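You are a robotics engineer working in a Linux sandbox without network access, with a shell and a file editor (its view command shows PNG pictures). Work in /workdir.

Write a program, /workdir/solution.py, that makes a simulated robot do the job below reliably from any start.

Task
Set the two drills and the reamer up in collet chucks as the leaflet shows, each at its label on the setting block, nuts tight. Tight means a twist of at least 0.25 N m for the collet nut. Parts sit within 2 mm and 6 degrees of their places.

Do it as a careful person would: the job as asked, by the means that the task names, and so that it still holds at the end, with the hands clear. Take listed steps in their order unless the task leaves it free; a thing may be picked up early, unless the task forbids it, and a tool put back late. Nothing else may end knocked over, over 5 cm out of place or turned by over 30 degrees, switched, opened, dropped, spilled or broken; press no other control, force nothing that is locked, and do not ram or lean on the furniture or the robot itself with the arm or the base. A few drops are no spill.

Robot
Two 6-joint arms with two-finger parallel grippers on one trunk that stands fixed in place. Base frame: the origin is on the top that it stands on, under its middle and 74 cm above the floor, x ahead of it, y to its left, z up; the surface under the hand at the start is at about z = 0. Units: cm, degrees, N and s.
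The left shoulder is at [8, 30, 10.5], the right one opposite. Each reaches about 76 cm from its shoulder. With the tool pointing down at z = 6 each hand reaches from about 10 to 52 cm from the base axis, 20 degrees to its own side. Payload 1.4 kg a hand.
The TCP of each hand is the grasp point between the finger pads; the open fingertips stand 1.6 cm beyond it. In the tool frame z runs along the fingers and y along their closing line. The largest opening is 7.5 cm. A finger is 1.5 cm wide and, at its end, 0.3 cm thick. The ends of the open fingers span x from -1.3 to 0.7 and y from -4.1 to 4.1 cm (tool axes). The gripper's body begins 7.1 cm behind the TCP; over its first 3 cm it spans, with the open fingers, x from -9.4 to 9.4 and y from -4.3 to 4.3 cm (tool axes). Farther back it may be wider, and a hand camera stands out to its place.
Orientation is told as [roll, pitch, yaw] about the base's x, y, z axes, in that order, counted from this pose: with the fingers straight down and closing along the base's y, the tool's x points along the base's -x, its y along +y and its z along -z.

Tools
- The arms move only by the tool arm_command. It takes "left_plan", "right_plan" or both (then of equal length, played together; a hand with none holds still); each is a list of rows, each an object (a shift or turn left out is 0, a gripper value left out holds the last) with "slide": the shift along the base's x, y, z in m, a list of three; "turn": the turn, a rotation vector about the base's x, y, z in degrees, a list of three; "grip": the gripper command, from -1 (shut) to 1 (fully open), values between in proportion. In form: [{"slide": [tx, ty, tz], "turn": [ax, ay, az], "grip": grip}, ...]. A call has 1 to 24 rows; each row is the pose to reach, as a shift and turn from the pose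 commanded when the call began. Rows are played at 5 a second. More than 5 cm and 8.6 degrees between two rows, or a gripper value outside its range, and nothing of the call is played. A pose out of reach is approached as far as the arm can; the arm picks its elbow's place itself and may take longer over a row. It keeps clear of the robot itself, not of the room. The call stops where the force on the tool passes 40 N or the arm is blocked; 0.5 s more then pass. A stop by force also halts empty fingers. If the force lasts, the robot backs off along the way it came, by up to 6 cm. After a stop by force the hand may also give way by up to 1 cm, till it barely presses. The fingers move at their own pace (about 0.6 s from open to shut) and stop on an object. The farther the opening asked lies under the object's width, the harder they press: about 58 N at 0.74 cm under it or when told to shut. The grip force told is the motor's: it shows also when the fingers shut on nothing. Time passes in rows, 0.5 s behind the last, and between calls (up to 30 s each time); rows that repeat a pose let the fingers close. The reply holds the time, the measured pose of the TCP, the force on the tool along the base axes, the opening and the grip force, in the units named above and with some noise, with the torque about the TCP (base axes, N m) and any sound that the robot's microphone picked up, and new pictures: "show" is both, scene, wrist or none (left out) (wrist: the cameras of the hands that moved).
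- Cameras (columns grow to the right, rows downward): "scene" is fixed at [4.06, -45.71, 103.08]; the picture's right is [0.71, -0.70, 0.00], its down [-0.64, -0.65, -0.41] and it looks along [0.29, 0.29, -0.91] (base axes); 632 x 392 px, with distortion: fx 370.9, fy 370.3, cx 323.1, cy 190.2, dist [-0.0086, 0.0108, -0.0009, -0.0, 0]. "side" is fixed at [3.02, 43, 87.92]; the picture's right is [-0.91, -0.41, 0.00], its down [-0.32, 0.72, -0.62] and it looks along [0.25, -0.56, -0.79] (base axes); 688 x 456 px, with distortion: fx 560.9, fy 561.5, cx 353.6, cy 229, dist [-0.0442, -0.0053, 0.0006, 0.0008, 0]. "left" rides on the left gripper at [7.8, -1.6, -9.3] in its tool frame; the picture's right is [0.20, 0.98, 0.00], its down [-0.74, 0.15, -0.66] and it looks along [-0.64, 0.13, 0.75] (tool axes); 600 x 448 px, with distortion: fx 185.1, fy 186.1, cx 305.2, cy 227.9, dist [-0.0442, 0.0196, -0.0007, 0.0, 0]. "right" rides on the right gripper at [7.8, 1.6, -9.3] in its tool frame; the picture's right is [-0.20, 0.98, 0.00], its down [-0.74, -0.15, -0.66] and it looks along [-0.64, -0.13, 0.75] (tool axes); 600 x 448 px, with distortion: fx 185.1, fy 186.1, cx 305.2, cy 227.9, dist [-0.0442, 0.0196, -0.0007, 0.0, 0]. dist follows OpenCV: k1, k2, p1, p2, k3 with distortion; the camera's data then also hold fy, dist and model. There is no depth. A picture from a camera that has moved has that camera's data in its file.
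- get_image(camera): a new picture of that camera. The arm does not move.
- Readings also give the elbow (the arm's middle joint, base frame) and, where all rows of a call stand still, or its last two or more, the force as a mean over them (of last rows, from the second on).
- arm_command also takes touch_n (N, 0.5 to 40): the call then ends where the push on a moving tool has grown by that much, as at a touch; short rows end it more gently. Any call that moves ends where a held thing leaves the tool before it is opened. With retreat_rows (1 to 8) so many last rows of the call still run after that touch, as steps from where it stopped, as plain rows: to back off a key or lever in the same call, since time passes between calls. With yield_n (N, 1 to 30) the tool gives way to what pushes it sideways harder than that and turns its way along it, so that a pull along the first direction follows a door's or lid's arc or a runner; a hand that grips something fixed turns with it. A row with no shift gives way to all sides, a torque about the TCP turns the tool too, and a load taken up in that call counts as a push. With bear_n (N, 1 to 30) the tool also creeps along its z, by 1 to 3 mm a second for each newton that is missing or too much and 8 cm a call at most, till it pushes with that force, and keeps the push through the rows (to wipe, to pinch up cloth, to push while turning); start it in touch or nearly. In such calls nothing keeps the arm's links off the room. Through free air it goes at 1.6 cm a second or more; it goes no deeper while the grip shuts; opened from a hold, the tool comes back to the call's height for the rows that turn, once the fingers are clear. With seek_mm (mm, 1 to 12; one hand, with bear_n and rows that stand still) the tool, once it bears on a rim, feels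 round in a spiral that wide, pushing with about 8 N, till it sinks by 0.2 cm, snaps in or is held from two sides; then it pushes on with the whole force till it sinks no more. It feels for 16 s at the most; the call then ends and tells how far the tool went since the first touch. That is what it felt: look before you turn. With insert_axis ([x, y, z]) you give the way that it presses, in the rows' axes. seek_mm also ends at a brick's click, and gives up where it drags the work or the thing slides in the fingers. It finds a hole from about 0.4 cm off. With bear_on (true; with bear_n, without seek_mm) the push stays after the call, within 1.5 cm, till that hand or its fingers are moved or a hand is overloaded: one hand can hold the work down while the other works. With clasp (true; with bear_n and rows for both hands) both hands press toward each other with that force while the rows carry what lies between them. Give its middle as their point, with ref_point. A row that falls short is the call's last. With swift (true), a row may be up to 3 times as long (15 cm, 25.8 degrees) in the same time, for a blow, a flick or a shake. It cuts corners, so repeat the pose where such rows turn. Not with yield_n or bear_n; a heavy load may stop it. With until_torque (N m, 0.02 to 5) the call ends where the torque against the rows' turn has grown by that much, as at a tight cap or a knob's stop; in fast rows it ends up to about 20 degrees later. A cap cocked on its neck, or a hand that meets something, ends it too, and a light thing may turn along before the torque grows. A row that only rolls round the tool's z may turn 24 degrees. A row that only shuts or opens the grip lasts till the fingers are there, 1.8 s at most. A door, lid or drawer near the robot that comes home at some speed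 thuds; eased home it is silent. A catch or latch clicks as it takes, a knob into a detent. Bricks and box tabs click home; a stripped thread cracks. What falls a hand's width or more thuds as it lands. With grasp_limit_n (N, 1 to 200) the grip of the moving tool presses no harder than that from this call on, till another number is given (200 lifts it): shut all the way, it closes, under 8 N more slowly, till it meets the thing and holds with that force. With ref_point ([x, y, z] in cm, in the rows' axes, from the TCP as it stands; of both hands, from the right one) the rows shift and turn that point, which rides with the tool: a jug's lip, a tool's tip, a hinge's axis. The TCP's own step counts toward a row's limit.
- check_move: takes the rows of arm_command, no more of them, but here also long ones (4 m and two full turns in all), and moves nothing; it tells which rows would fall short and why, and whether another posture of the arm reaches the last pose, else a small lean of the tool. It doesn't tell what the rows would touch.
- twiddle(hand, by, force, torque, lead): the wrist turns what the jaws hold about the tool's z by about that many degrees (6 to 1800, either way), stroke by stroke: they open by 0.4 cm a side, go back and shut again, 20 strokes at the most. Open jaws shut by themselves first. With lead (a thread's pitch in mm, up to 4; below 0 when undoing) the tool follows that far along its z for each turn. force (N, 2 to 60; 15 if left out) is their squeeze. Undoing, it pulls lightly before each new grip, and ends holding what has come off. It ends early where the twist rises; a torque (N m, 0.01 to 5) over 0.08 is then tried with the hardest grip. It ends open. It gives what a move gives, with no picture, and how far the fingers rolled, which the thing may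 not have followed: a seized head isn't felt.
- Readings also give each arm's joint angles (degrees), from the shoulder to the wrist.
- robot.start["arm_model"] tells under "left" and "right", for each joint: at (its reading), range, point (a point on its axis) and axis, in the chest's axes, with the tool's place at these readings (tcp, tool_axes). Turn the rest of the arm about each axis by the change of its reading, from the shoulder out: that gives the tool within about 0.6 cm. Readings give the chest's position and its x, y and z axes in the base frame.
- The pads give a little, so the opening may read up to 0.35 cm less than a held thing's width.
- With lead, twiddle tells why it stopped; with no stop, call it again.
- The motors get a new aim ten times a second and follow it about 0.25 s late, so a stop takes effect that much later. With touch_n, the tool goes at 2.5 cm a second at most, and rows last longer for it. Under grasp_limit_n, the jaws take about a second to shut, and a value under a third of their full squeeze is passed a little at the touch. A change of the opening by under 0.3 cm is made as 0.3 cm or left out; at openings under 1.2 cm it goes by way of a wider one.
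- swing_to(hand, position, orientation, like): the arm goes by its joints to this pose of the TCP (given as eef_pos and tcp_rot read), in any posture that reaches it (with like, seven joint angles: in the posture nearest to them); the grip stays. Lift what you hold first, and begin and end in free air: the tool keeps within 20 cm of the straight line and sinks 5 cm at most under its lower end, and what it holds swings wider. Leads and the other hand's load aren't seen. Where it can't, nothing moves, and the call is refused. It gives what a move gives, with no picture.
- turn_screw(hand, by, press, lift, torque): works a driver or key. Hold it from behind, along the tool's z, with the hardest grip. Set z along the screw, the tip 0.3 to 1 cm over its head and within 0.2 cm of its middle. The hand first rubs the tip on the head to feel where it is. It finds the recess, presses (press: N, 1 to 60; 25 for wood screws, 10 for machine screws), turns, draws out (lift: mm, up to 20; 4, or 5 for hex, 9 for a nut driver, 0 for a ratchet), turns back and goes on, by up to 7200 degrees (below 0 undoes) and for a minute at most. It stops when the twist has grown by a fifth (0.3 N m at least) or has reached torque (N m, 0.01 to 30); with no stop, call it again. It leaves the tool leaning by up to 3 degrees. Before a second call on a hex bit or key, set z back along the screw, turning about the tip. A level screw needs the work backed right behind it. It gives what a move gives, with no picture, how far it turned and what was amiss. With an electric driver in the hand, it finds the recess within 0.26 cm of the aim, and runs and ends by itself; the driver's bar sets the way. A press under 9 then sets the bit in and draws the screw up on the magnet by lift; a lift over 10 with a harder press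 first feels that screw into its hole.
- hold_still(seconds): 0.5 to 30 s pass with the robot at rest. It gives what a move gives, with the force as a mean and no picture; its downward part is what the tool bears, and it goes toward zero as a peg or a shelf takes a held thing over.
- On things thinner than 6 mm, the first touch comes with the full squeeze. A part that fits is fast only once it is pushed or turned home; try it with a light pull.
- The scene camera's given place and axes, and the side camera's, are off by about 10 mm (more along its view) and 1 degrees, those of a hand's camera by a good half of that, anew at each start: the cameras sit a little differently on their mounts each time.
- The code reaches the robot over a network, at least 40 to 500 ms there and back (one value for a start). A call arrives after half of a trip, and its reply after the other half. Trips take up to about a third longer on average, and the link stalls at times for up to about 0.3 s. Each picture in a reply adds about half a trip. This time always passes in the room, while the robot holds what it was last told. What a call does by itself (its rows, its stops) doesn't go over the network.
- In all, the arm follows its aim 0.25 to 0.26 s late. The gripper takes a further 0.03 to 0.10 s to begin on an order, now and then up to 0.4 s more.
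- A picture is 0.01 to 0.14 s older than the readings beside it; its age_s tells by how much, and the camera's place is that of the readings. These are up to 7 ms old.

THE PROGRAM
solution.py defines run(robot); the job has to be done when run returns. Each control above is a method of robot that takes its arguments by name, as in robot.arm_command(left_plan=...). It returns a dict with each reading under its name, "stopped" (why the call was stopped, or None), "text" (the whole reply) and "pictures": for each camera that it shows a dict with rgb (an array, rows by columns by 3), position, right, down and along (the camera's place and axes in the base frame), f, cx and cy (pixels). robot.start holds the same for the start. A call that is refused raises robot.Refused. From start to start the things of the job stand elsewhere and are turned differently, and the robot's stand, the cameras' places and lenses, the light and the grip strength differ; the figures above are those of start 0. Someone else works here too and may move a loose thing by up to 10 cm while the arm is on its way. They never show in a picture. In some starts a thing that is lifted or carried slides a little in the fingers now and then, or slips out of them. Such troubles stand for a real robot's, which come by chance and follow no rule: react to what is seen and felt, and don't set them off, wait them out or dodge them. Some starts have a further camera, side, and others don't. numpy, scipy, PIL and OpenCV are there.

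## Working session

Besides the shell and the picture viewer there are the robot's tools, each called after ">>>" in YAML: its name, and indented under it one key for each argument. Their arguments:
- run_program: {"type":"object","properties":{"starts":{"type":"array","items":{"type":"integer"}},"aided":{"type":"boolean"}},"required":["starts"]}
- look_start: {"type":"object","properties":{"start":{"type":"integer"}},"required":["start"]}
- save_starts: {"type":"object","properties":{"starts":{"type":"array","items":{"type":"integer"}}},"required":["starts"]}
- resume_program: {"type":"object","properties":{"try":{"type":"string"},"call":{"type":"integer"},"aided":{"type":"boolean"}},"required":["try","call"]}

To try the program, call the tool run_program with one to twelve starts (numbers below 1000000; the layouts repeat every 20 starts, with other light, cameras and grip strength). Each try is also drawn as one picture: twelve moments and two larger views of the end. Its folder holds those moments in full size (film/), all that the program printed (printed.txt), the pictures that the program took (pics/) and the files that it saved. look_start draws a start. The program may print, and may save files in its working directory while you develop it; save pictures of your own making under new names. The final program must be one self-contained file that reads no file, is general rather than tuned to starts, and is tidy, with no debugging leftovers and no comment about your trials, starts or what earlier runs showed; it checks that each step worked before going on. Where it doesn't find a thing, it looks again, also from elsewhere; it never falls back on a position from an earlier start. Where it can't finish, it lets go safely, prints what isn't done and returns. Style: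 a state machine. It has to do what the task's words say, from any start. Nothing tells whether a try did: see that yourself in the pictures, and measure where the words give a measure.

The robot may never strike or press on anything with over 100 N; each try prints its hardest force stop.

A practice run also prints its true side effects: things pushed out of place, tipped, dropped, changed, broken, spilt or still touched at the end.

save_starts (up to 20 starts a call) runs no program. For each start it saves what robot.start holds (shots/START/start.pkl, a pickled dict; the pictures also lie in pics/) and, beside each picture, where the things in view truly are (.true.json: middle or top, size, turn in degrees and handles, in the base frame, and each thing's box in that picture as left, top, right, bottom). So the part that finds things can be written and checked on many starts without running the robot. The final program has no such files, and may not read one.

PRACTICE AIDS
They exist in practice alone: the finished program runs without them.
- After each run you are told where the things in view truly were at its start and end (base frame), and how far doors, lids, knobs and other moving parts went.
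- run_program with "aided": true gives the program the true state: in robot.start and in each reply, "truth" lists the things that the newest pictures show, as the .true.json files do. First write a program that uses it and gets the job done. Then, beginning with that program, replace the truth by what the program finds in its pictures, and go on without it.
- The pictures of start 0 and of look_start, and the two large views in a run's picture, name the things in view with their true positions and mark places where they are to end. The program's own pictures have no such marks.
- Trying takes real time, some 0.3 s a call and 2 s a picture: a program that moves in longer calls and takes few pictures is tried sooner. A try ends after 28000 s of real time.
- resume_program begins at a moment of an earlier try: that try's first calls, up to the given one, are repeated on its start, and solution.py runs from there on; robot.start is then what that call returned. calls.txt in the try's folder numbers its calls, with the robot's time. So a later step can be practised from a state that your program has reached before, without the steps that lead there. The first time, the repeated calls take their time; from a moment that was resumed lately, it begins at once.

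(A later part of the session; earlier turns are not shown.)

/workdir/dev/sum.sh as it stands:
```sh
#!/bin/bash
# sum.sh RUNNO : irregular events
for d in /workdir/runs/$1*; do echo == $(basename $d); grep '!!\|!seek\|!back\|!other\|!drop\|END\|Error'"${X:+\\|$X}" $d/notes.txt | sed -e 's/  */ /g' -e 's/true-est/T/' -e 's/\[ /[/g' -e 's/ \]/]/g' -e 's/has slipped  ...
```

```bash
cd /workdir && dev/sum.sh 026; python3 dev/lean.py 026 | tail -20; cat dev/brief.sh; W=150 dev/brief.sh 026_start175 | sed -n 1,140p
```

```text
== 026_start160
[92] !back chuck [31.43 -26.15 10.14] yaw 85.5 tilt 0.3 T [-0.63 0.05 0.06] yaw 89.0 tilt 2
[257] !back spot drill [31.66 -9.2 16.93] yaw 67.6 tilt 0.4 T [-0.56 -0.1 0.07] yaw -13.0 tilt 1
[267] !back spot drill [31.79 -9.24 17.09] yaw 67.6 tilt 0.2 T [-0.49 -0.06 0.01] yaw -13.0 tilt 1
[330] !! grasp: the nut SLIP
[435] END t=1248 cpu=143 rss=427
== 026_start165
[97] !other seat None False
[108] !! grasp: the hand does not get to the chuck
[413] END t=1194 cpu=114 rss=409
== 026_start167
[307] END t=923 cpu=64 rss=420
== 026_start173
[35] !back chuck [30.03 -26.89 10.15] yaw 89.5 tilt 1.2 T [0.37 0.49 -0.05] yaw -90.0 tilt 1
[360] END t=1077 cpu=73 rss=417
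== 026_start175
[76] !! insert: the left arm cannot reach along its way
[87] !other seat None False
[91] !! insert: the left arm cannot reach along its way
[91] !other seat None False
[119] !! insert: the left arm cannot reach along its way
[120] !other seat None True
[125] !other seat None False
[161] !other seat None False
[192] !other seat None True
[203] !other seat None False
[209] END t=683 cpu=160 rss=391
== 026_start177
[45] !! grasp: the chuck SLIP
[75] !other seat None True
[108] !! insert: the chuck SLIP
[177] !! carry: the reamer SLIP
[189] !! grasp: the hand does not get to the reamer
[222] !back reamer [26.25 -26.17 16.74] yaw -84.3 tilt 0.7 T [-0.05 -0.43 0.06] yaw -158.0 tilt 2
[230] !back reamer [26.26 -26.13 16.84] yaw -84.7 tilt 0.8 T [-0.06 -0.37 0.06] yaw -158.0 tilt 0
[343] !! carry: the nut SLIP
[449] END t=1332 cpu=140 rss=378
026_start160 144 left 9.3 Lhand Rhand [ 30. -10.  14.] [ 65.  13.  97.  25. 113.  20.] [' the other arm; short by 0.0 cm and 8.0 degrees)']
   free min [(np.float64(11.3), 142, 'Lhand', 'Rhand'), (np.float64(11.4), 130, 'Lhand', 'Rhand'), (np.float64(11.4), 150, 'Lhand', 'Rhand')]
   free min [(np.float64(12.4), 271, 'Lhand', 'Rhand'), (np.float64(12.4), 273, 'Lhand', 'Rhand'), (np.float64(12.5), 269, 'Lhand', 'Rhand')]
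   free min [(np.float64(12.3), 145, 'Lhand', 'Rhand'), (np.float64(12.3), 149, 'Lhand', 'Rhand'), (np.float64(12.3), 150, 'Lhand', 'Rhand')]
   free min [(np.float64(11.5), 210, 'Lhand', 'Rhand'), (np.float64(11.6), 188, 'Lhand', 'Rhand'), (np.float64(11.6), 212, 'Lhand', 'Rhand')]
   free min [(np.float64(10.9), 118, 'Lhand', 'Rhand'), (np.float64(11.0), 120, 'Lhand', 'Rhand'), (np.float64(13.2), 64, 'Lhand', 'Rhand')]
   free min [(np.float64(12.3), 263, 'Lhand', 'Rhand'), (np.float64(12.4), 259, 'Lhand', 'Rhand'), (np.float64(12.4), 261, 'Lhand', 'Rhand')]
#!/bin/bash
# brief.sh RUN [from to] : compact notes
awk -v a=${2:-0} -v b=${3:-99999} '{n=substr($1,2,length($1)-2)+0} n>=a&&n<=b' /workdir/runs/$1/notes.txt | grep -v '^\[[0-9]*\]     [a-z]' | sed -e 's/  */ /g' -e 's/true-est/T/' -e 's/\[ /[/g' -e 's/ \]/]/g' -e 's/stopped in row/row/' -e 's/ cpu=[0-9]*$//' | cut -c1-${W:-150}
[0] == SURVEY t=0
[9] hints []
[9] == SEARCH t=25
[9] == INSPECT t=25
[10] peer [51.96 9.49 2.3] from [34.23 14.5 17.81]
[13] peer [51.96 9.49 2.3] from [37.92 -0.56 17.69]
[13] examine [51.96 9.49 2.3] 2 0.12 chuck [51.36 9.79 2.1] tilt 90
[16] peer [51.36 9.79 2.1] from [46.74 27.48 17.65]
[19] peer [51.36 9.79 2.1] from [45.23 -17.23 9.75]
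[19] examine [51.36 9.79 2.1] 4 0.17 chuck [51.96 10.39 2.1] tilt 90
[19] accept chuck [52.16 9.86 2.23] yaw 74.2 tilt 90.3 T [0.04 -0.76 0.17] yaw 76.0 tilt 90 0.0
[19] == SEARCH t=93
[19] == CHOOSE t=93
[19] plan right chuck [37.85 -0.5 4.5] yaw 120.0 tilt 0.0 T [-0.05 -0.5 0.5] yaw 22.0 tilt 3 -> 2 pitch 15 tilt 15
[19] == APPROACH t=93
[20] track r chuck [37.98 -0.22 4.52] yaw -157.0 tilt 2.6 T [-0.18 -0.78 0.48] yaw 22.0 tilt 3 sup 0.65 len 422 off 1.1
[20] resemblance chuck 0.53
[20] == CHOOSE t=118
[20] plan right chuck [37.98 -0.22 4.52] yaw -157.0 tilt 2.6 T [-0.18 -0.78 0.48] yaw 22.0 tilt 3 -> 2 pitch 15 tilt 17
[20] == APPROACH t=118
[21] track r chuck [37.71 0.02 4.58] yaw -159.2 tilt 2.1 T [0.09 -1.02 0.42] yaw 22.0 tilt 3 sup 0.50 len 437 off 1.2
[21] resemblance chuck 0.46
[21] == GRASP t=121
[22] track r chuck [37.71 0.03 4.66] yaw -156.4 tilt 1.6 T [0.09 -1.03 0.34] yaw 22.0 tilt 3 sup 0.58 len 493 off 1.2
[22] resemblance chuck 0.42
[23] play p [37.63 -0.16 8.17] w 5.29 F [0.16 -0.32 0.58] T [0. 0.05 0.02]
[24] grip p [37.68 -0.19 8.12] w 3.17 F [-1.71 -1.88 0.11] T [0.02 -0.08 0.]
[25] track r chuck [37.54 -0.23 6.93] yaw -156.4 tilt 1.4 T [0.16 -0.87 0.17] yaw 22.0 tilt 2 sup 0.63 len 432 off 2.8
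[25] == CARRY t=128
[26] track r chuck [31.24 -25.71 11.06] yaw 90.8 tilt 0.7 T [-0.14 -0.39 0.24] yaw -91.0 tilt 2 sup 0.70 len 440 off 1.8
[26] == INSERT t=134
[28] load [0.09 4.42 0.08] F [0.22 0.38 -3.84] w 3.17
[29] stopped: row 14 (right hand): the force on the tool changed by as much as was asked; the
[29] play p [31.13 -26. 8.67] w 3.17 F [-0.3 0.9 -4.1] T [-0.01 -0.04 0.]
[29] load [0.31 0.02 0.55] 3.98 F [-0.3 0.9 -4.1] w 3.17
[29] == RELEASE t=140
[30] grip p [31.2 -25.91 8.74] w 5.26 F [0.31 -0.12 -1.04] T [-0.02 -0.03 -0.02]
[31] track r chuck [31.06 -25.96 5.28] yaw -89.5 tilt 0.2 T [-0.06 -0.54 0.02] yaw -91.0 tilt 0 sup 0.61 len 447 off 1.1
[31] == CHOOSE t=143
[31] plan left chuck [26.15 31.3 4.5] yaw 69.0 tilt 0.0 T [0.45 -0.4 0.] yaw 26.0 tilt 0 -> 1 pitch 35 tilt 35
[31] == APPROACH t=143
[33] track l chuck [26.25 31.15 4.49] yaw 59.6 tilt 2.0 T [0.35 -0.25 0.01] yaw 26.0 tilt 0 sup 0.55 len 413 off 1.5
[33] resemblance chuck 0.49
[33] == CHOOSE t=152
[33] plan left chuck [26.25 31.15 4.49] yaw 59.6 tilt 2.0 T [0.35 -0.25 0.01] yaw 26.0 tilt 0 -> 1 pitch 35 tilt 36
[33] == APPROACH t=152
[35] track l chuck [25.95 31.65 4.53] yaw 28.1 tilt 1.0 T [0.65 -0.75 -0.03] yaw 26.0 tilt 0 sup 0.67 len 395 off 1.8
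[35] resemblance chuck 0.49
[35] == CHOOSE t=159
[35] plan left chuck [25.95 31.65 4.53] yaw 28.1 tilt 1.0 T [0.65 -0.75 -0.03] yaw 26.0 tilt 0 -> 1 pitch 35 tilt 34
[35] == APPROACH t=159
[36] track l chuck [26.06 31.71 4.58] yaw 27.9 tilt 0.8 T [0.54 -0.81 -0.08] yaw 26.0 tilt 0 sup 0.62 len 405 off 2.5
[36] resemblance chuck 0.5
[36] == GRASP t=162
[37] track l chuck [26.06 31.68 4.62] yaw 28.0 tilt 0.8 T [0.54 -0.78 -0.12] yaw 26.0 tilt 0 sup 0.66 len 455 off 2.4
[37] resemblance chuck 0.36
[38] play p [25.91 31.68 7.86] w 5.29 F [-0.38 -0.07 0.2] T [-0.02 0. 0.02]
[39] grip p [25.95 31.65 7.87] w 3.15 F [0.92 0.24 -0.01] T [0.02 0.01 -0.01]
[40] track l chuck [25.23 31.63 6.95] yaw 27.1 tilt 2.7 T [0.57 -0.73 -0.25] yaw 26.0 tilt 1 sup 0.64 len 408 off 2.5
[40] == CARRY t=169
[41] track l chuck [31.08 -16.5 10.32] yaw -88.8 tilt 2.2 T [-0.08 -0.5 -0.02] yaw -90.0 tilt 2 sup 0.61 len 414 off 1.3
[41] == INSERT t=174
[43] load [0.07 4.25 0.1] F [2.03 -3.12 -3.8] w 3.15
[44] play p [30.82 -17.39 8.63] w 3.15 F [1.6 -0.1 -4.2] T [0.02 -0.01 -0.02]
[44] load [0.17 0.2 0.74] 3.8 F [1.6 -0.1 -4.2] w 3.15
[44] == RELEASE t=181
[45] grip p [31.29 -18. 9.1] w 5.25 F [1.22 -1.94 -0.39] T [0. -0.02 0.04]
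[46] track l chuck [31.07 -17.39 5.3] yaw -88.3 tilt 0.1 T [-0.07 -0.61 0.] yaw -91.0 tilt 0 sup 0.61 len 369 off 1.3
[46] == CHOOSE t=184
[46] plan left chuck [52.13 9.96 2.2] yaw 74.2 tilt 90.4 T [0.07 -0.86 0.2] yaw 76.0 tilt 90 -> None pitch 105 tilt 33
[46] == APPROACH t=184
[47] track l chuck [52.09 9.82 2.3] yaw 74.1 tilt 90.4 T [0.11 -0.72 0.1] yaw 76.0 tilt 90 sup 0.50 len 277 off 2.1
[47] resemblance chuck 0.13
[47] == GRASP t=198
[48] track l chuck [52.08 9.8 2.34] yaw 74.1 tilt 90.3 T [0.12 -0.7 0.06] yaw 76.0 tilt 90 sup 0.51 len 305 off 1.8
[48] resemblance chuck 0.12
[49] play p [52.19 10.54 3.55] w 6.75 F [-0.09 0.29 0.59] T [-0.02 -0.02 -0.01]
[50] grip p [52.11 10.17 3.69] w 4.19 F [0.45 -0.22 2.15] T [-0.04 0.01 0.01]
[51] track l chuck [51.75 10.19 3.93] yaw 74.4 tilt 90.8 T [0.25 -0.59 0.07] yaw 72.0 tilt 91 sup 0.51 len 288 off 1.8
[51] == CARRY t=205
[52] watch None
[52] track l chuck [18.42 21.31 4.88] yaw 136.5 tilt 89.5 T [0.58 -0.61 -0.08] yaw 130.0 tilt 90 NOFIT
[52] track l chuck [18.43 21.33 4.86] yaw 137.2 tilt 89.4 T [0.57 -0.63 -0.06] yaw 130.0 tilt 90 sup 0.45 len 301 off 0.7
[52] == INSERT t=210
[53] stopped: row 4 (left hand): the force on the tool changed by as much as was asked; the c
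[53] play p [18.19 21.53 5.18] w 4.19 F [-1.1 0.6 -5.1] T [-0.03 0. -0.01]
[53] == RELEASE t=213
[54] grip p [18.27 21.42 5.35] w 6.67 F [-0.78 0.12 -1.04] T [-0.03 -0.03 0.02]
[55] track l chuck [18.72 21.14 2.24] yaw 159.8 tilt 87.7 T [0.68 -0.94 0.16] yaw -51.0 tilt 90 sup 0.43 len 289 off 3.2
[55] resemblance chuck 0.41
[55] == CHOOSE t=216
[55] plan left chuck [18.72 21.14 2.24] yaw 159.8 tilt 87.7 T [0.68 -0.94 0.16] yaw -51.0 tilt 90 -> 0 pitch 53 tilt 35
[55] == APPROACH t=216
[56] track l chuck [18.47 20.97 2.43] yaw -48.0 tilt 90.3 T [0.93 -0.77 -0.03] yaw -51.0 tilt 90 sup 0.53 len 403 off 3.2
[56] resemblance chuck 0.5
[56] == GRASP t=220
[57] track l chuck [18.48 20.92 2.47] yaw -47.8 tilt 90.3 T [0.92 -0.72 -0.07] yaw -51.0 tilt 90 sup 0.51 len 400 off 1.6
[57] resemblance chuck 0.47
[58] play p [20.97 22.95 2.93] w 5.28 F [0.03 0.41 0.91] T [0. 0.04 0.07]
[59] grip p [20.96 23.03 2.87] w 3.13 F [-0.31 0.38 0.62] T [0.04 -0.01 0.03]
[60] track l chuck [19.37 21.43 3.23] yaw -101.6 tilt 78.8 T [0.93 -0.73 -0.13] yaw -101.0 tilt 78 sup 0.51 len 394 off 2.5
[60] == CARRY t=227
[64] watch [-19.82 -4.05 10.43]
[66] track l chuck [30.78 -8.61 10.68] yaw 92.6 tilt 1.0 T [0.32 -0.69 0.02] yaw 91.0 tilt 1 sup 0.58 len 411 off 1.4
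[66] track r chuck [30.6 -8.68 10.76] yaw 8.4 tilt 0.8 T [0.5 -0.62 -0.06] yaw 91.0 tilt 1 sup 0.68 len 202 off 3.9
[66] == CARRY t=243
[70] watch [-7.39 -22.88 19.02]
[72] track l chuck [30.37 -8.99 10.77] yaw 170.5 tilt 2.5 T [0.13 -0.61 0.03] yaw 172.0 tilt 3 sup 0.59 len 408 off 1.3
[72] track r chuck [30.17 -8.97 10.91] yaw 90.5 tilt 1.7 T [0.33 -0.63 -0.11] yaw 172.0 tilt 3 sup 0.69 len 126 off 1.2
[72] == INSERT t=263
[74] track l chuck [30.81 -8.81 9.76] yaw 171.4 tilt 1.6 T [0.19 -0.59 0.04] yaw 172.0 tilt 2 sup 0.59 len 409 off 1.5
[74] track r chuck [30.45 -9.26 9.77] yaw 91.7 tilt 9.3 T [0.55 -0.14 0.03] yaw 172.0 tilt 2 sup 0.74 len 131 off 1.0
[76] track l chuck [30.87 -9. 9.95] yaw 90.2 tilt 1.4 T [0.53 -0.2 0.05] yaw 171.0 tilt 9 NOFIT
[76] track l chuck [30.26 -8.73 9.96] yaw 15.5 tilt 11.3 T [1.14 -0.47 0.04] yaw 171.0 tilt 9 sup 0.38 len 384 off 2.1
[76] track r chuck [31.15 -8.47 9.97] yaw -8.5 tilt 9.2 T [0.25 -0.73 0.03] yaw 171.0 tilt 9 sup 0.71 len 109 off 1.5
[76] !! insert: the left arm cannot reach along its way
[76] == RECOVER t=271
[76] == CARRY t=271
[79] watch [-19.94 -3.93 10.43]
[81] track l chuck [30.82 -8.3 10.82] yaw -86.0 tilt 0.1 T [0.38 -0.6 -0.02] yaw 92.0 tilt 1 sup 0.59 len 411 off 1.9
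[81] track r chuck [30.61 -8.99 10.98] yaw -160.6 tilt 2.0 T [0.59 0.09 -0.18] yaw 92.0 tilt 1 sup 0.55 len 228 off 2.1
[81] == CARRY t=291
[85] watch [-7.11 -21.81 12.14]
[87] track l chuck [29.58 -8.39 10.5] yaw -14.1 tilt 3.6 T [0.22 -0.71 -0.] yaw 162.0 tilt 3 sup 0.64 len 403 off 1.6
[87] track r chuck [29.58 -8.45 10.57] yaw 62.0 tilt 4.0 T [0.22 -0.65 -0.07] yaw 162.0 tilt 3 sup 0.64 len 163 off 0.7
[87] == CARRY t=310
[87] !other seat None False
[91] watch None
[91] track l chuck [26.01 13.92 4.04] yaw 171.5 tilt 88.1 T [0.89 -0.82 -0.04] yaw -13.0 tilt 87 sup 0.54 len 414 off 1.1
[91] == INSERT t=328
[91] !! insert: the left arm cannot reach along its way
[91] == RECOVER t=328
[91] == CARRY t=328
[91] !other seat None False
[93] watch None
[93] track l chuck [25.71 13.34 3.33] yaw -19.1 tilt 71.9 T [0.69 -0.94 -0.03] yaw 159.0 tilt 71 sup 0.49 len 414 off 0.5
[93] == INSERT t=340
[94] stopped: row 5 (left hand): the force on the tool changed by as much as was asked; the c
[94] play p [25.67 10.83 3.63] w 3.12 F [0.9 -1.2 -0.7] T [0.03 -0.06 -0.02]
[94] == RELEASE t=343
```

```bash
cd /workdir && cat src/50_cell.py src/60_paths.py
```

```text
# ---------------------------------------------------------------- the robot in its cell

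class Setback(Exception):
    """A step did not go as it should."""


def camera_pose(picture):
    axes = np.array([picture['right'], picture['down'], picture['along']], float).T
    left, _, right = np.linalg.svd(axes)
    return Pose(picture['position'], left @ right)


def link_balls(tool, places):
    """Centres of balls that cover an arm's links, from the shoulder to the gripper's body."""
    stops = [*places[1:5], tool @ vec(-4.4, 0, -11)]
    return np.vstack([np.linspace(a, b, n, endpoint=False) for a, b, n in zip(stops, stops[1:], (7, 7, 2, 2))])


def near_rays(eye, points, centres, radius):
    """Which lines of sight pass within a radius of any of the centres."""
    sights, centres = points - eye, np.atleast_2d(centres) - eye
    lengths = (sights ** 2).sum(1)[:, None]
    dots = sights @ centres.T
    share = np.clip(dots / lengths, 0, 1)
    return ((centres ** 2).sum(1) - 2 * share * dots + share ** 2 * lengths < radius ** 2).any(1)


class Arm:
    """One arm: its readings, where its hand truly is, and its commands in true poses."""
    LINK_RADIUS = 4.6

    def __init__(self, cell, name):
        self.cell, self.name, self.side = cell, name, SIDES[name]
        self.linkage = Linkage(cell.kalman, self.side)
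        self.hand = Thing(cell.kalman, 'hand', HandShape(self.side), Pose(), np.zeros(6), self.linkage)
        self.read(cell.robot.start)
        mount = self.reading.inverse @ camera_pose(cell.robot.start['pictures'][name])
        self.camera = Camera(cell.kalman, name, mount, spread_of((0.45, 0.45, 0.6), 0.45), self.linkage)
        self.aim, self.held = self.reading, None

    @property
    def pose(self):
        return self.linkage.pose

    @property
    def other(self):
        return self.cell.left if self is self.cell.right else self.cell.right

    @property
    def width(self):
        return self.hand.shape.width

    @property
    def balls(self):
        return link_balls(self.pose, self.linkage.places)

    def hides(self, eye, points, own=False):
        """Which points the arm hides from another camera, or its hand from its own."""
        hidden = np.zeros(len(points), bool) if own else near_rays(eye, points, [*self.balls, self.camera.pose.p], 5.6)
        near = near_rays(eye, points, self.pose @ vec(-4, 0, -8), 15)
        if near.any():
            hidden[near] |= self.hand.shape.hides(self.pose.local(eye), self.pose.local(points[near]), 0.12 if own else 1)
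        return hidden

    def read(self, reply):
        roll, pitch, yaw = reply[self.name + '_tcp_rot']
        self.reading = Pose(reply[self.name + '_eef_pos'], about(Z, yaw) @ about(Y, pitch) @ about(X, roll) @ DOWN)
        self.hand.shape.width = reply[self.name + '_width']
        self.force = np.array(reply.get(self.name + '_mean force', reply[self.name + '_contact_force']), float)
        self.torque = np.array(reply[self.name + '_wrist_torque'], float)
        q = joints_for(self.side, self.reading)
        self.linkage.move_to(np.delete(reply[self.name + '_joint angles'], 2) if q is None else q)

    def play(self, postures, opening=None, gain=1.0, show='none', **options):
        """Run through joint postures, one a row, making up for this share of the arm's present lag."""
        aims = [chain(self.side, q)[0] for q in postures]
        while aims:
            base, rows = self.aim.toward(self.reading, gain), []
            count = int(max(np.divide(base.gap(aims[0]), (4.5, 8)))) + 1
            aims = [base.toward(aims[0], (i + 1) / count) for i in range(count)] + aims[1:]
            while aims and len(rows) < 24:
                self.aim = aims.pop(0)
                rows.append({'slide': ((self.aim.p - base.p) / 100).tolist(),
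                             'turn': (rotation_vector(self.aim.R @ base.R.T) / DEG).tolist()})
                if opening is not None:
                    rows[-1]['grip'] = float(np.clip(opening / 3.75 - 1, -1, 1))
            reply = self.cell.take(self.cell.robot.arm_command(
                **{self.name + '_plan': rows}, show='none' if aims else show, **options))
            if reply['stopped']:
                self.aim, aims = self.reading, []
        if self.held and not self.held.hold.fits(self.width):
            raise Setback(f'the {self.held.name} has slipped out of the fingers')
        return reply

    def postures(self, poses):
        postures = [self.linkage.joints_for(pose) for pose in poses]
        if min(map(slack, postures)) < min(slack(self.linkage.q), 0) - 1:
            raise Setback(f'the {self.name} arm cannot reach along its way')
        return postures

    def glide(self, goal, step=2.5, rests=2, **options):
        """Go straight to a pose."""
        distance, degrees = self.pose.gap(goal)
        count = int(max(distance / step, degrees / 6)) + 1
        poses = [self.pose.toward(goal, (i + 1) / count) for i in range(count)]
        return self.play(self.postures(poses + [goal] * rests), **options)

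    def grip(self, opening, **options):
        return self.play([self.linkage.q] * 3, opening, **options)


class Cell:
    """The robot, the things around it, and all that is known about where they are."""

    def __init__(self, robot):
        self.robot, self.kalman, self.things = robot, Filter(), []
        self.arms = [Arm(self, name) for name in SIDES]
        self.left, self.right = self.arms
        self.cameras = {arm.name: arm.camera for arm in self.arms}
        for name, picture in robot.start['pictures'].items():
            if name not in self.cameras:
                self.cameras[name] = Camera(self.kalman, name, camera_pose(picture), spread_of((0.9, 0.9, 1.3), 0.7))
        self.add('stand', ROBOT_STAND, Pose(), np.zeros(6))
        self.views = {}
        self.take(robot.start)

    def take(self, reply):
        for arm in self.arms:
            if arm.name + '_eef_pos' in reply:
                arm.read(reply)
        self.views = {name: View(self.cameras[name], picture, self.posture)
                      for name, picture in (reply.get('pictures') or {}).items()}
        return reply

    def picture(self, name):
        if name not in self.views:
            self.take(self.robot.get_image(camera=name))
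        return self.views[name]

    @property
    def posture(self):
        return [(arm.linkage.q, arm.linkage.errors[18:].copy(), arm.width) for arm in self.arms]

    def recall(self, views):
        """Go through earlier pictures, each with the arms as they stood for it."""
        now = self.posture
        for view in [*views, None]:
            for arm, (q, play, width) in zip(self.arms, view.posture if view else now):
                arm.linkage.move_to(q, play)
                arm.hand.shape.width = width
            if view:
                yield view

    def add(self, name, shape, pose, deviations):
        self.things.append(Thing(self.kalman, name, shape, pose, deviations))
        return self.things[-1]

    def hidden(self, camera, points, but=()):
        """Which points of the base frame the camera cannot see for hands, arms and things."""
        eye = camera.pose.p
        behind_arms = [arm.hides(eye, points, camera is arm.camera) for arm in self.arms if arm.hand not in but]
        return np.any([*behind_arms, self.behind_things(eye, points, but)], 0)

    def behind_things(self, eye, points, but=()):
        hidden = np.zeros(len(points), bool)
        for thing in self.things:
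            if thing not in but:
                pose = thing.pose
                near = near_rays(eye, points, pose @ thing.shape.centre, thing.shape.reach)
                for solid in thing.shape.solids if near.any() else ():
                    hidden[near] |= solid.hides(pose.local(eye), pose.local(points[near]), -0.03)
        return hidden

    def align(self, view, thing):
        """Lay a thing's outline over a picture. Gives the fit and the means to accept it."""
        camera = view.camera
        jacobian = np.linalg.solve(thing.pose.twists(), thing.jacobian() - camera.jacobian())
        spread = self.kalman.spread(jacobian)

        # To its own hand's camera the foot of a held tool looks like the rim of the hole under it.
        footless = thing.shape in TOOLS and any(arm.held is thing and arm.camera is camera for arm in self.arms)

        def hidden(pose, points):
            covered = self.hidden(camera, camera.pose @ pose @ points, [thing]) | footless * (points[:, 2] < 0.6)
            for solid in thing.shape.solids:
                covered |= solid.hides(pose.local(np.zeros(3)), points, -0.07)
            return covered

        fit = Aligner(view, thing.shape, camera.pose.inverse @ thing.pose, spread, hidden).run()
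        return fit, lambda: self.kalman.absorb(jacobian, spread, fit)

    def measure(self, view, thing, least=0.5):
        """Improve the belief by a thing's look in a picture; None if it is not seen there."""
        fit, accept = self.align(view, thing)
        if fit is None or fit.support < least or fit.length < 25:
            return None
        accept()
        return fit

    def track(self, view, thing, leeway, least, steps=(Pose(),)):
        """Measure a thing that may have made one of the steps and moved by about the leeway."""
        def allow(step):
            self.kalman.loosen(thing.slot, leeway)
            thing.change(step)

        def rating(step):
            with self.kalman.supposing():
                allow(step)
                return merit(self.align(view, thing)[0])

        ratings = [rating(step) for step in steps]
        if max(ratings) > max(merit(self.align(view, thing)[0]) + 0.08, least):
            allow(steps[np.argmax(ratings)])
        return self.measure(view, thing, least)


# ---------------------------------------------------------------- moving without touching

def facing_out(side, heading, radius, height, tilt=0.0, roll=0.0):
    """A tool pose at a bearing and distance from an arm's foot, leaning outward by so much."""
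    R = about(Z, heading)
    return Pose(foot(side) + R @ vec(radius, 0, height), R @ about(Y, -tilt) @ about(Z, roll) @ DOWN)


def parking(arm):
    return facing_out(arm.side, arm.side * 70, 19, 19, 8)


def backed(tool, distance):
    return tool.shifted(-tool.axis * distance)


class Room:
    """What one arm has to keep clear of, as a cloud of points. Working alone, it has the other arm parked."""

    def __init__(self, arm, but=(), alone=False):
        self.arm, self.load, other = arm, arm.held, arm.other
        tool, places, _ = other.linkage.solve(joints_for(other.side, parking(other)) if alone else other.linkage.q)
        clouds = [thing.pose @ thing.shape.cloud for thing in arm.cell.things
                  if thing not in but and thing is not arm.held]
        balls = np.vstack([link_balls(tool, places), tool @ HandShape.BALLS])
        self.points = np.vstack([balls, *clouds])
        self.radii = np.where(np.arange(len(self.points)) < len(balls), Arm.LINK_RADIUS + 2, 0)
        self.tree = cKDTree(self.points)

    def hand_gap(self, tool, width):
        """Least distance from the gripper to anything; the fingertips may come closer to the bench."""
        shape = self.arm.hand.shape
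        near = self.tree.query_ball_point(tool @ vec(-1, 0, -8), 17)
        gaps = shape.gaps(tool.local(self.points[near]), width) - self.radii[near]
        tips, rest = (tool.p[2] + (corners @ tool.R[2]).min() for corners in shape.extremes(width))
        return min(gaps.min(initial=5), 3 * tips, rest)

    def load_gap(self, shape, pose):
        near = self.tree.query_ball_point(pose @ shape.centre, shape.reach + 4)
        points = pose.local(self.points[near])
        gaps = np.min([solid.distance(points) for solid in shape.solids], 0) - self.radii[near]
        return min(gaps.min(initial=5), (shape.corners @ pose.R[2]).min() + pose.p[2])

    def link_gap(self, tool, places):
        balls = link_balls(tool, places)[5:]
        distance, nearest = self.tree.query(balls)
        return min((distance - self.radii[nearest]).min(), balls[:, 2].min()) - Arm.LINK_RADIUS + 1

    def own_gaps(self, q, width):
        """How far the gripper is from its own arm's foot, and from its upper arm."""
        tool, places, _ = chain(self.arm.side, q)
        tips, rest = (tool @ corners for corners in self.arm.hand.shape.extremes(width))
        column = places[0], places[0] + 8 * Z
        return min(off_line(tips, *column) - 5.2, off_line(rest, *column) - 6.2), off_line(rest, *places[1:3]) - 3.3

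    def gap(self, q, width):
        tool, places, _ = self.arm.linkage.solve(q)
        load = self.load_gap(self.load.shape, tool @ self.load.placement) if self.load else 5
        return min(self.hand_gap(tool, width), self.link_gap(tool, places), *self.own_gaps(q, width), load)

    def sweep(self, a, b):
        """Postures from one to another, a row apart."""
        poses = [chain(self.arm.side, a + (b - a) * share)[0] for share in np.linspace(0, 1, 7)]
        gaps = np.array([p.gap(q) for p, q in zip(poses, poses[1:])]).max(0) * 6
        count = int(max(gaps[0] / 3.6, gaps[1] / 7.0, np.abs(b - a).max() / 9)) + 1
        return [a + (b - a) * (i + 1) / count for i in range(count)]

    def route(self, goal, width, growth, floor):
        """Postures that lead to a goal, with room and height that grow so fast away from both ends; or None."""
        start, rng = self.arm.linkage.q, np.random.default_rng(1)
        ends = [(chain(self.arm.side, q)[0], self.gap(q, width)) for q in (start, goal)]
        known, limit = {}, min(slack(start), 0) - 1

        def roomy(q):
            tool = chain(self.arm.side, q)[0]
            grown = [growth * max(tool.gap(end) @ vec(1, 0.15) - 3, 0) - 0.25 for end, _ in ends]
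            need = min(2.2, *(gap + more for (_, gap), more in zip(ends, grown)))
            height = min(floor, *(end.p[2] + 2 * more for (end, _), more in zip(ends, grown)))
            return slack(q) > limit and tool.p[2] >= height and self.gap(q, width) >= need

        def free(a, b):
            key = (*a, *b)
            if key not in known:
                rows = np.array([a, *self.sweep(a, b)])
                known[key] = all(map(roomy, rows[1:])) and all(map(roomy, (rows[1:] + rows[:-1]) / 2))
            return known[key]

        def raised(q):
            tool = chain(self.arm.side, q)[0]
            backed = [joints_for(self.arm.side, tool.shifted(way * 4)) for way in (Z, -tool.axis)]
            return [q] + [np.clip(q + vec(0, -lift, 0, 0, 0, 0), JOINT_MIN + 3, None) for lift in (7, 15, 28)] + \
                [each for each in backed if slack(each) > 0] + [vec(q[0], -25, 100, 70, 90, q[5])]

        ways = [[start, a, b, goal] for a in raised(start) for b in raised(goal)]
        ways.sort(key=lambda way: sum(np.linalg.norm((a - b) * (1, 1.5, 1, 0.5, 0.4, 0.3)) for a, b in zip(way, way[1:])))
        for _ in range(60):
            a, b = (raised(q)[rng.integers(4)] + rng.normal(0, 1, 6) * (10, 8, 10, 10, 15, 25) for q in (start, goal))
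            ways.append([start, a, vec(a[0], -25, 100, 70, 90, a[5]), vec(b[0], -25, 100, 70, 90, b[5]), b, goal])
        for way in ways:
            legs = [(a, b) for a, b in zip(way, way[1:]) if np.abs(a - b).max() > 1e-6]
            if all(slack(q) > limit for q in way) and all(free(a, b) for a, b in legs):
                return [q for a, b in legs for q in self.sweep(a, b)] or [goal]
        return None


def travel(arm, goal, opening=None, **options):
    """Take the hand through free air to a pose."""
    q = arm.linkage.joints_for(goal)
    demands = ((0.2, 0), (0.05, 0)) if arm.held else ((0.2, 13.5), (0.2, 0), (0.05, 0))
    routes = (Room(arm).route(q, max(arm.width, opening or 0), *demand) for demand in demands if slack(q) > -1)
    rows = next(filter(None, routes), None)
    if rows is None:
        raise Setback(f'no free way for the {arm.name} arm')
    before = [arm.linkage.q, *rows][-2]
    reply = arm.play([*rows[:-1], before + (q - before) * 0.7, q, q], opening, **options)
    if reply['stopped'] or arm.pose.gap(goal)[0] > 3:
        raise Setback(f'the {arm.name} arm was held up on its way')


def retreat(arm, way, least, most, **options):
    """Move the hand straight, as far as the arm can: by the least distance, and on until it could open wide."""
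    room, goal = Room(arm, alone=True), arm.pose
    for distance in np.arange(0.5, most + 0.1, 0.5):
        further = arm.pose.shifted(way * distance)
        if slack(arm.linkage.joints_for(further)) < 1 or distance > least and room.hand_gap(goal, 7.5) > 1.2:
            break
        goal = further
    arm.glide(goal, 1.5, **options)


def withdraw(arm, least, **options):
    retreat(arm, -arm.pose.axis, least, 8, **options)


def park(arm):
    if arm.pose.gap(parking(arm))[0] > 3:
        travel(arm, parking(arm), 7.5)
```

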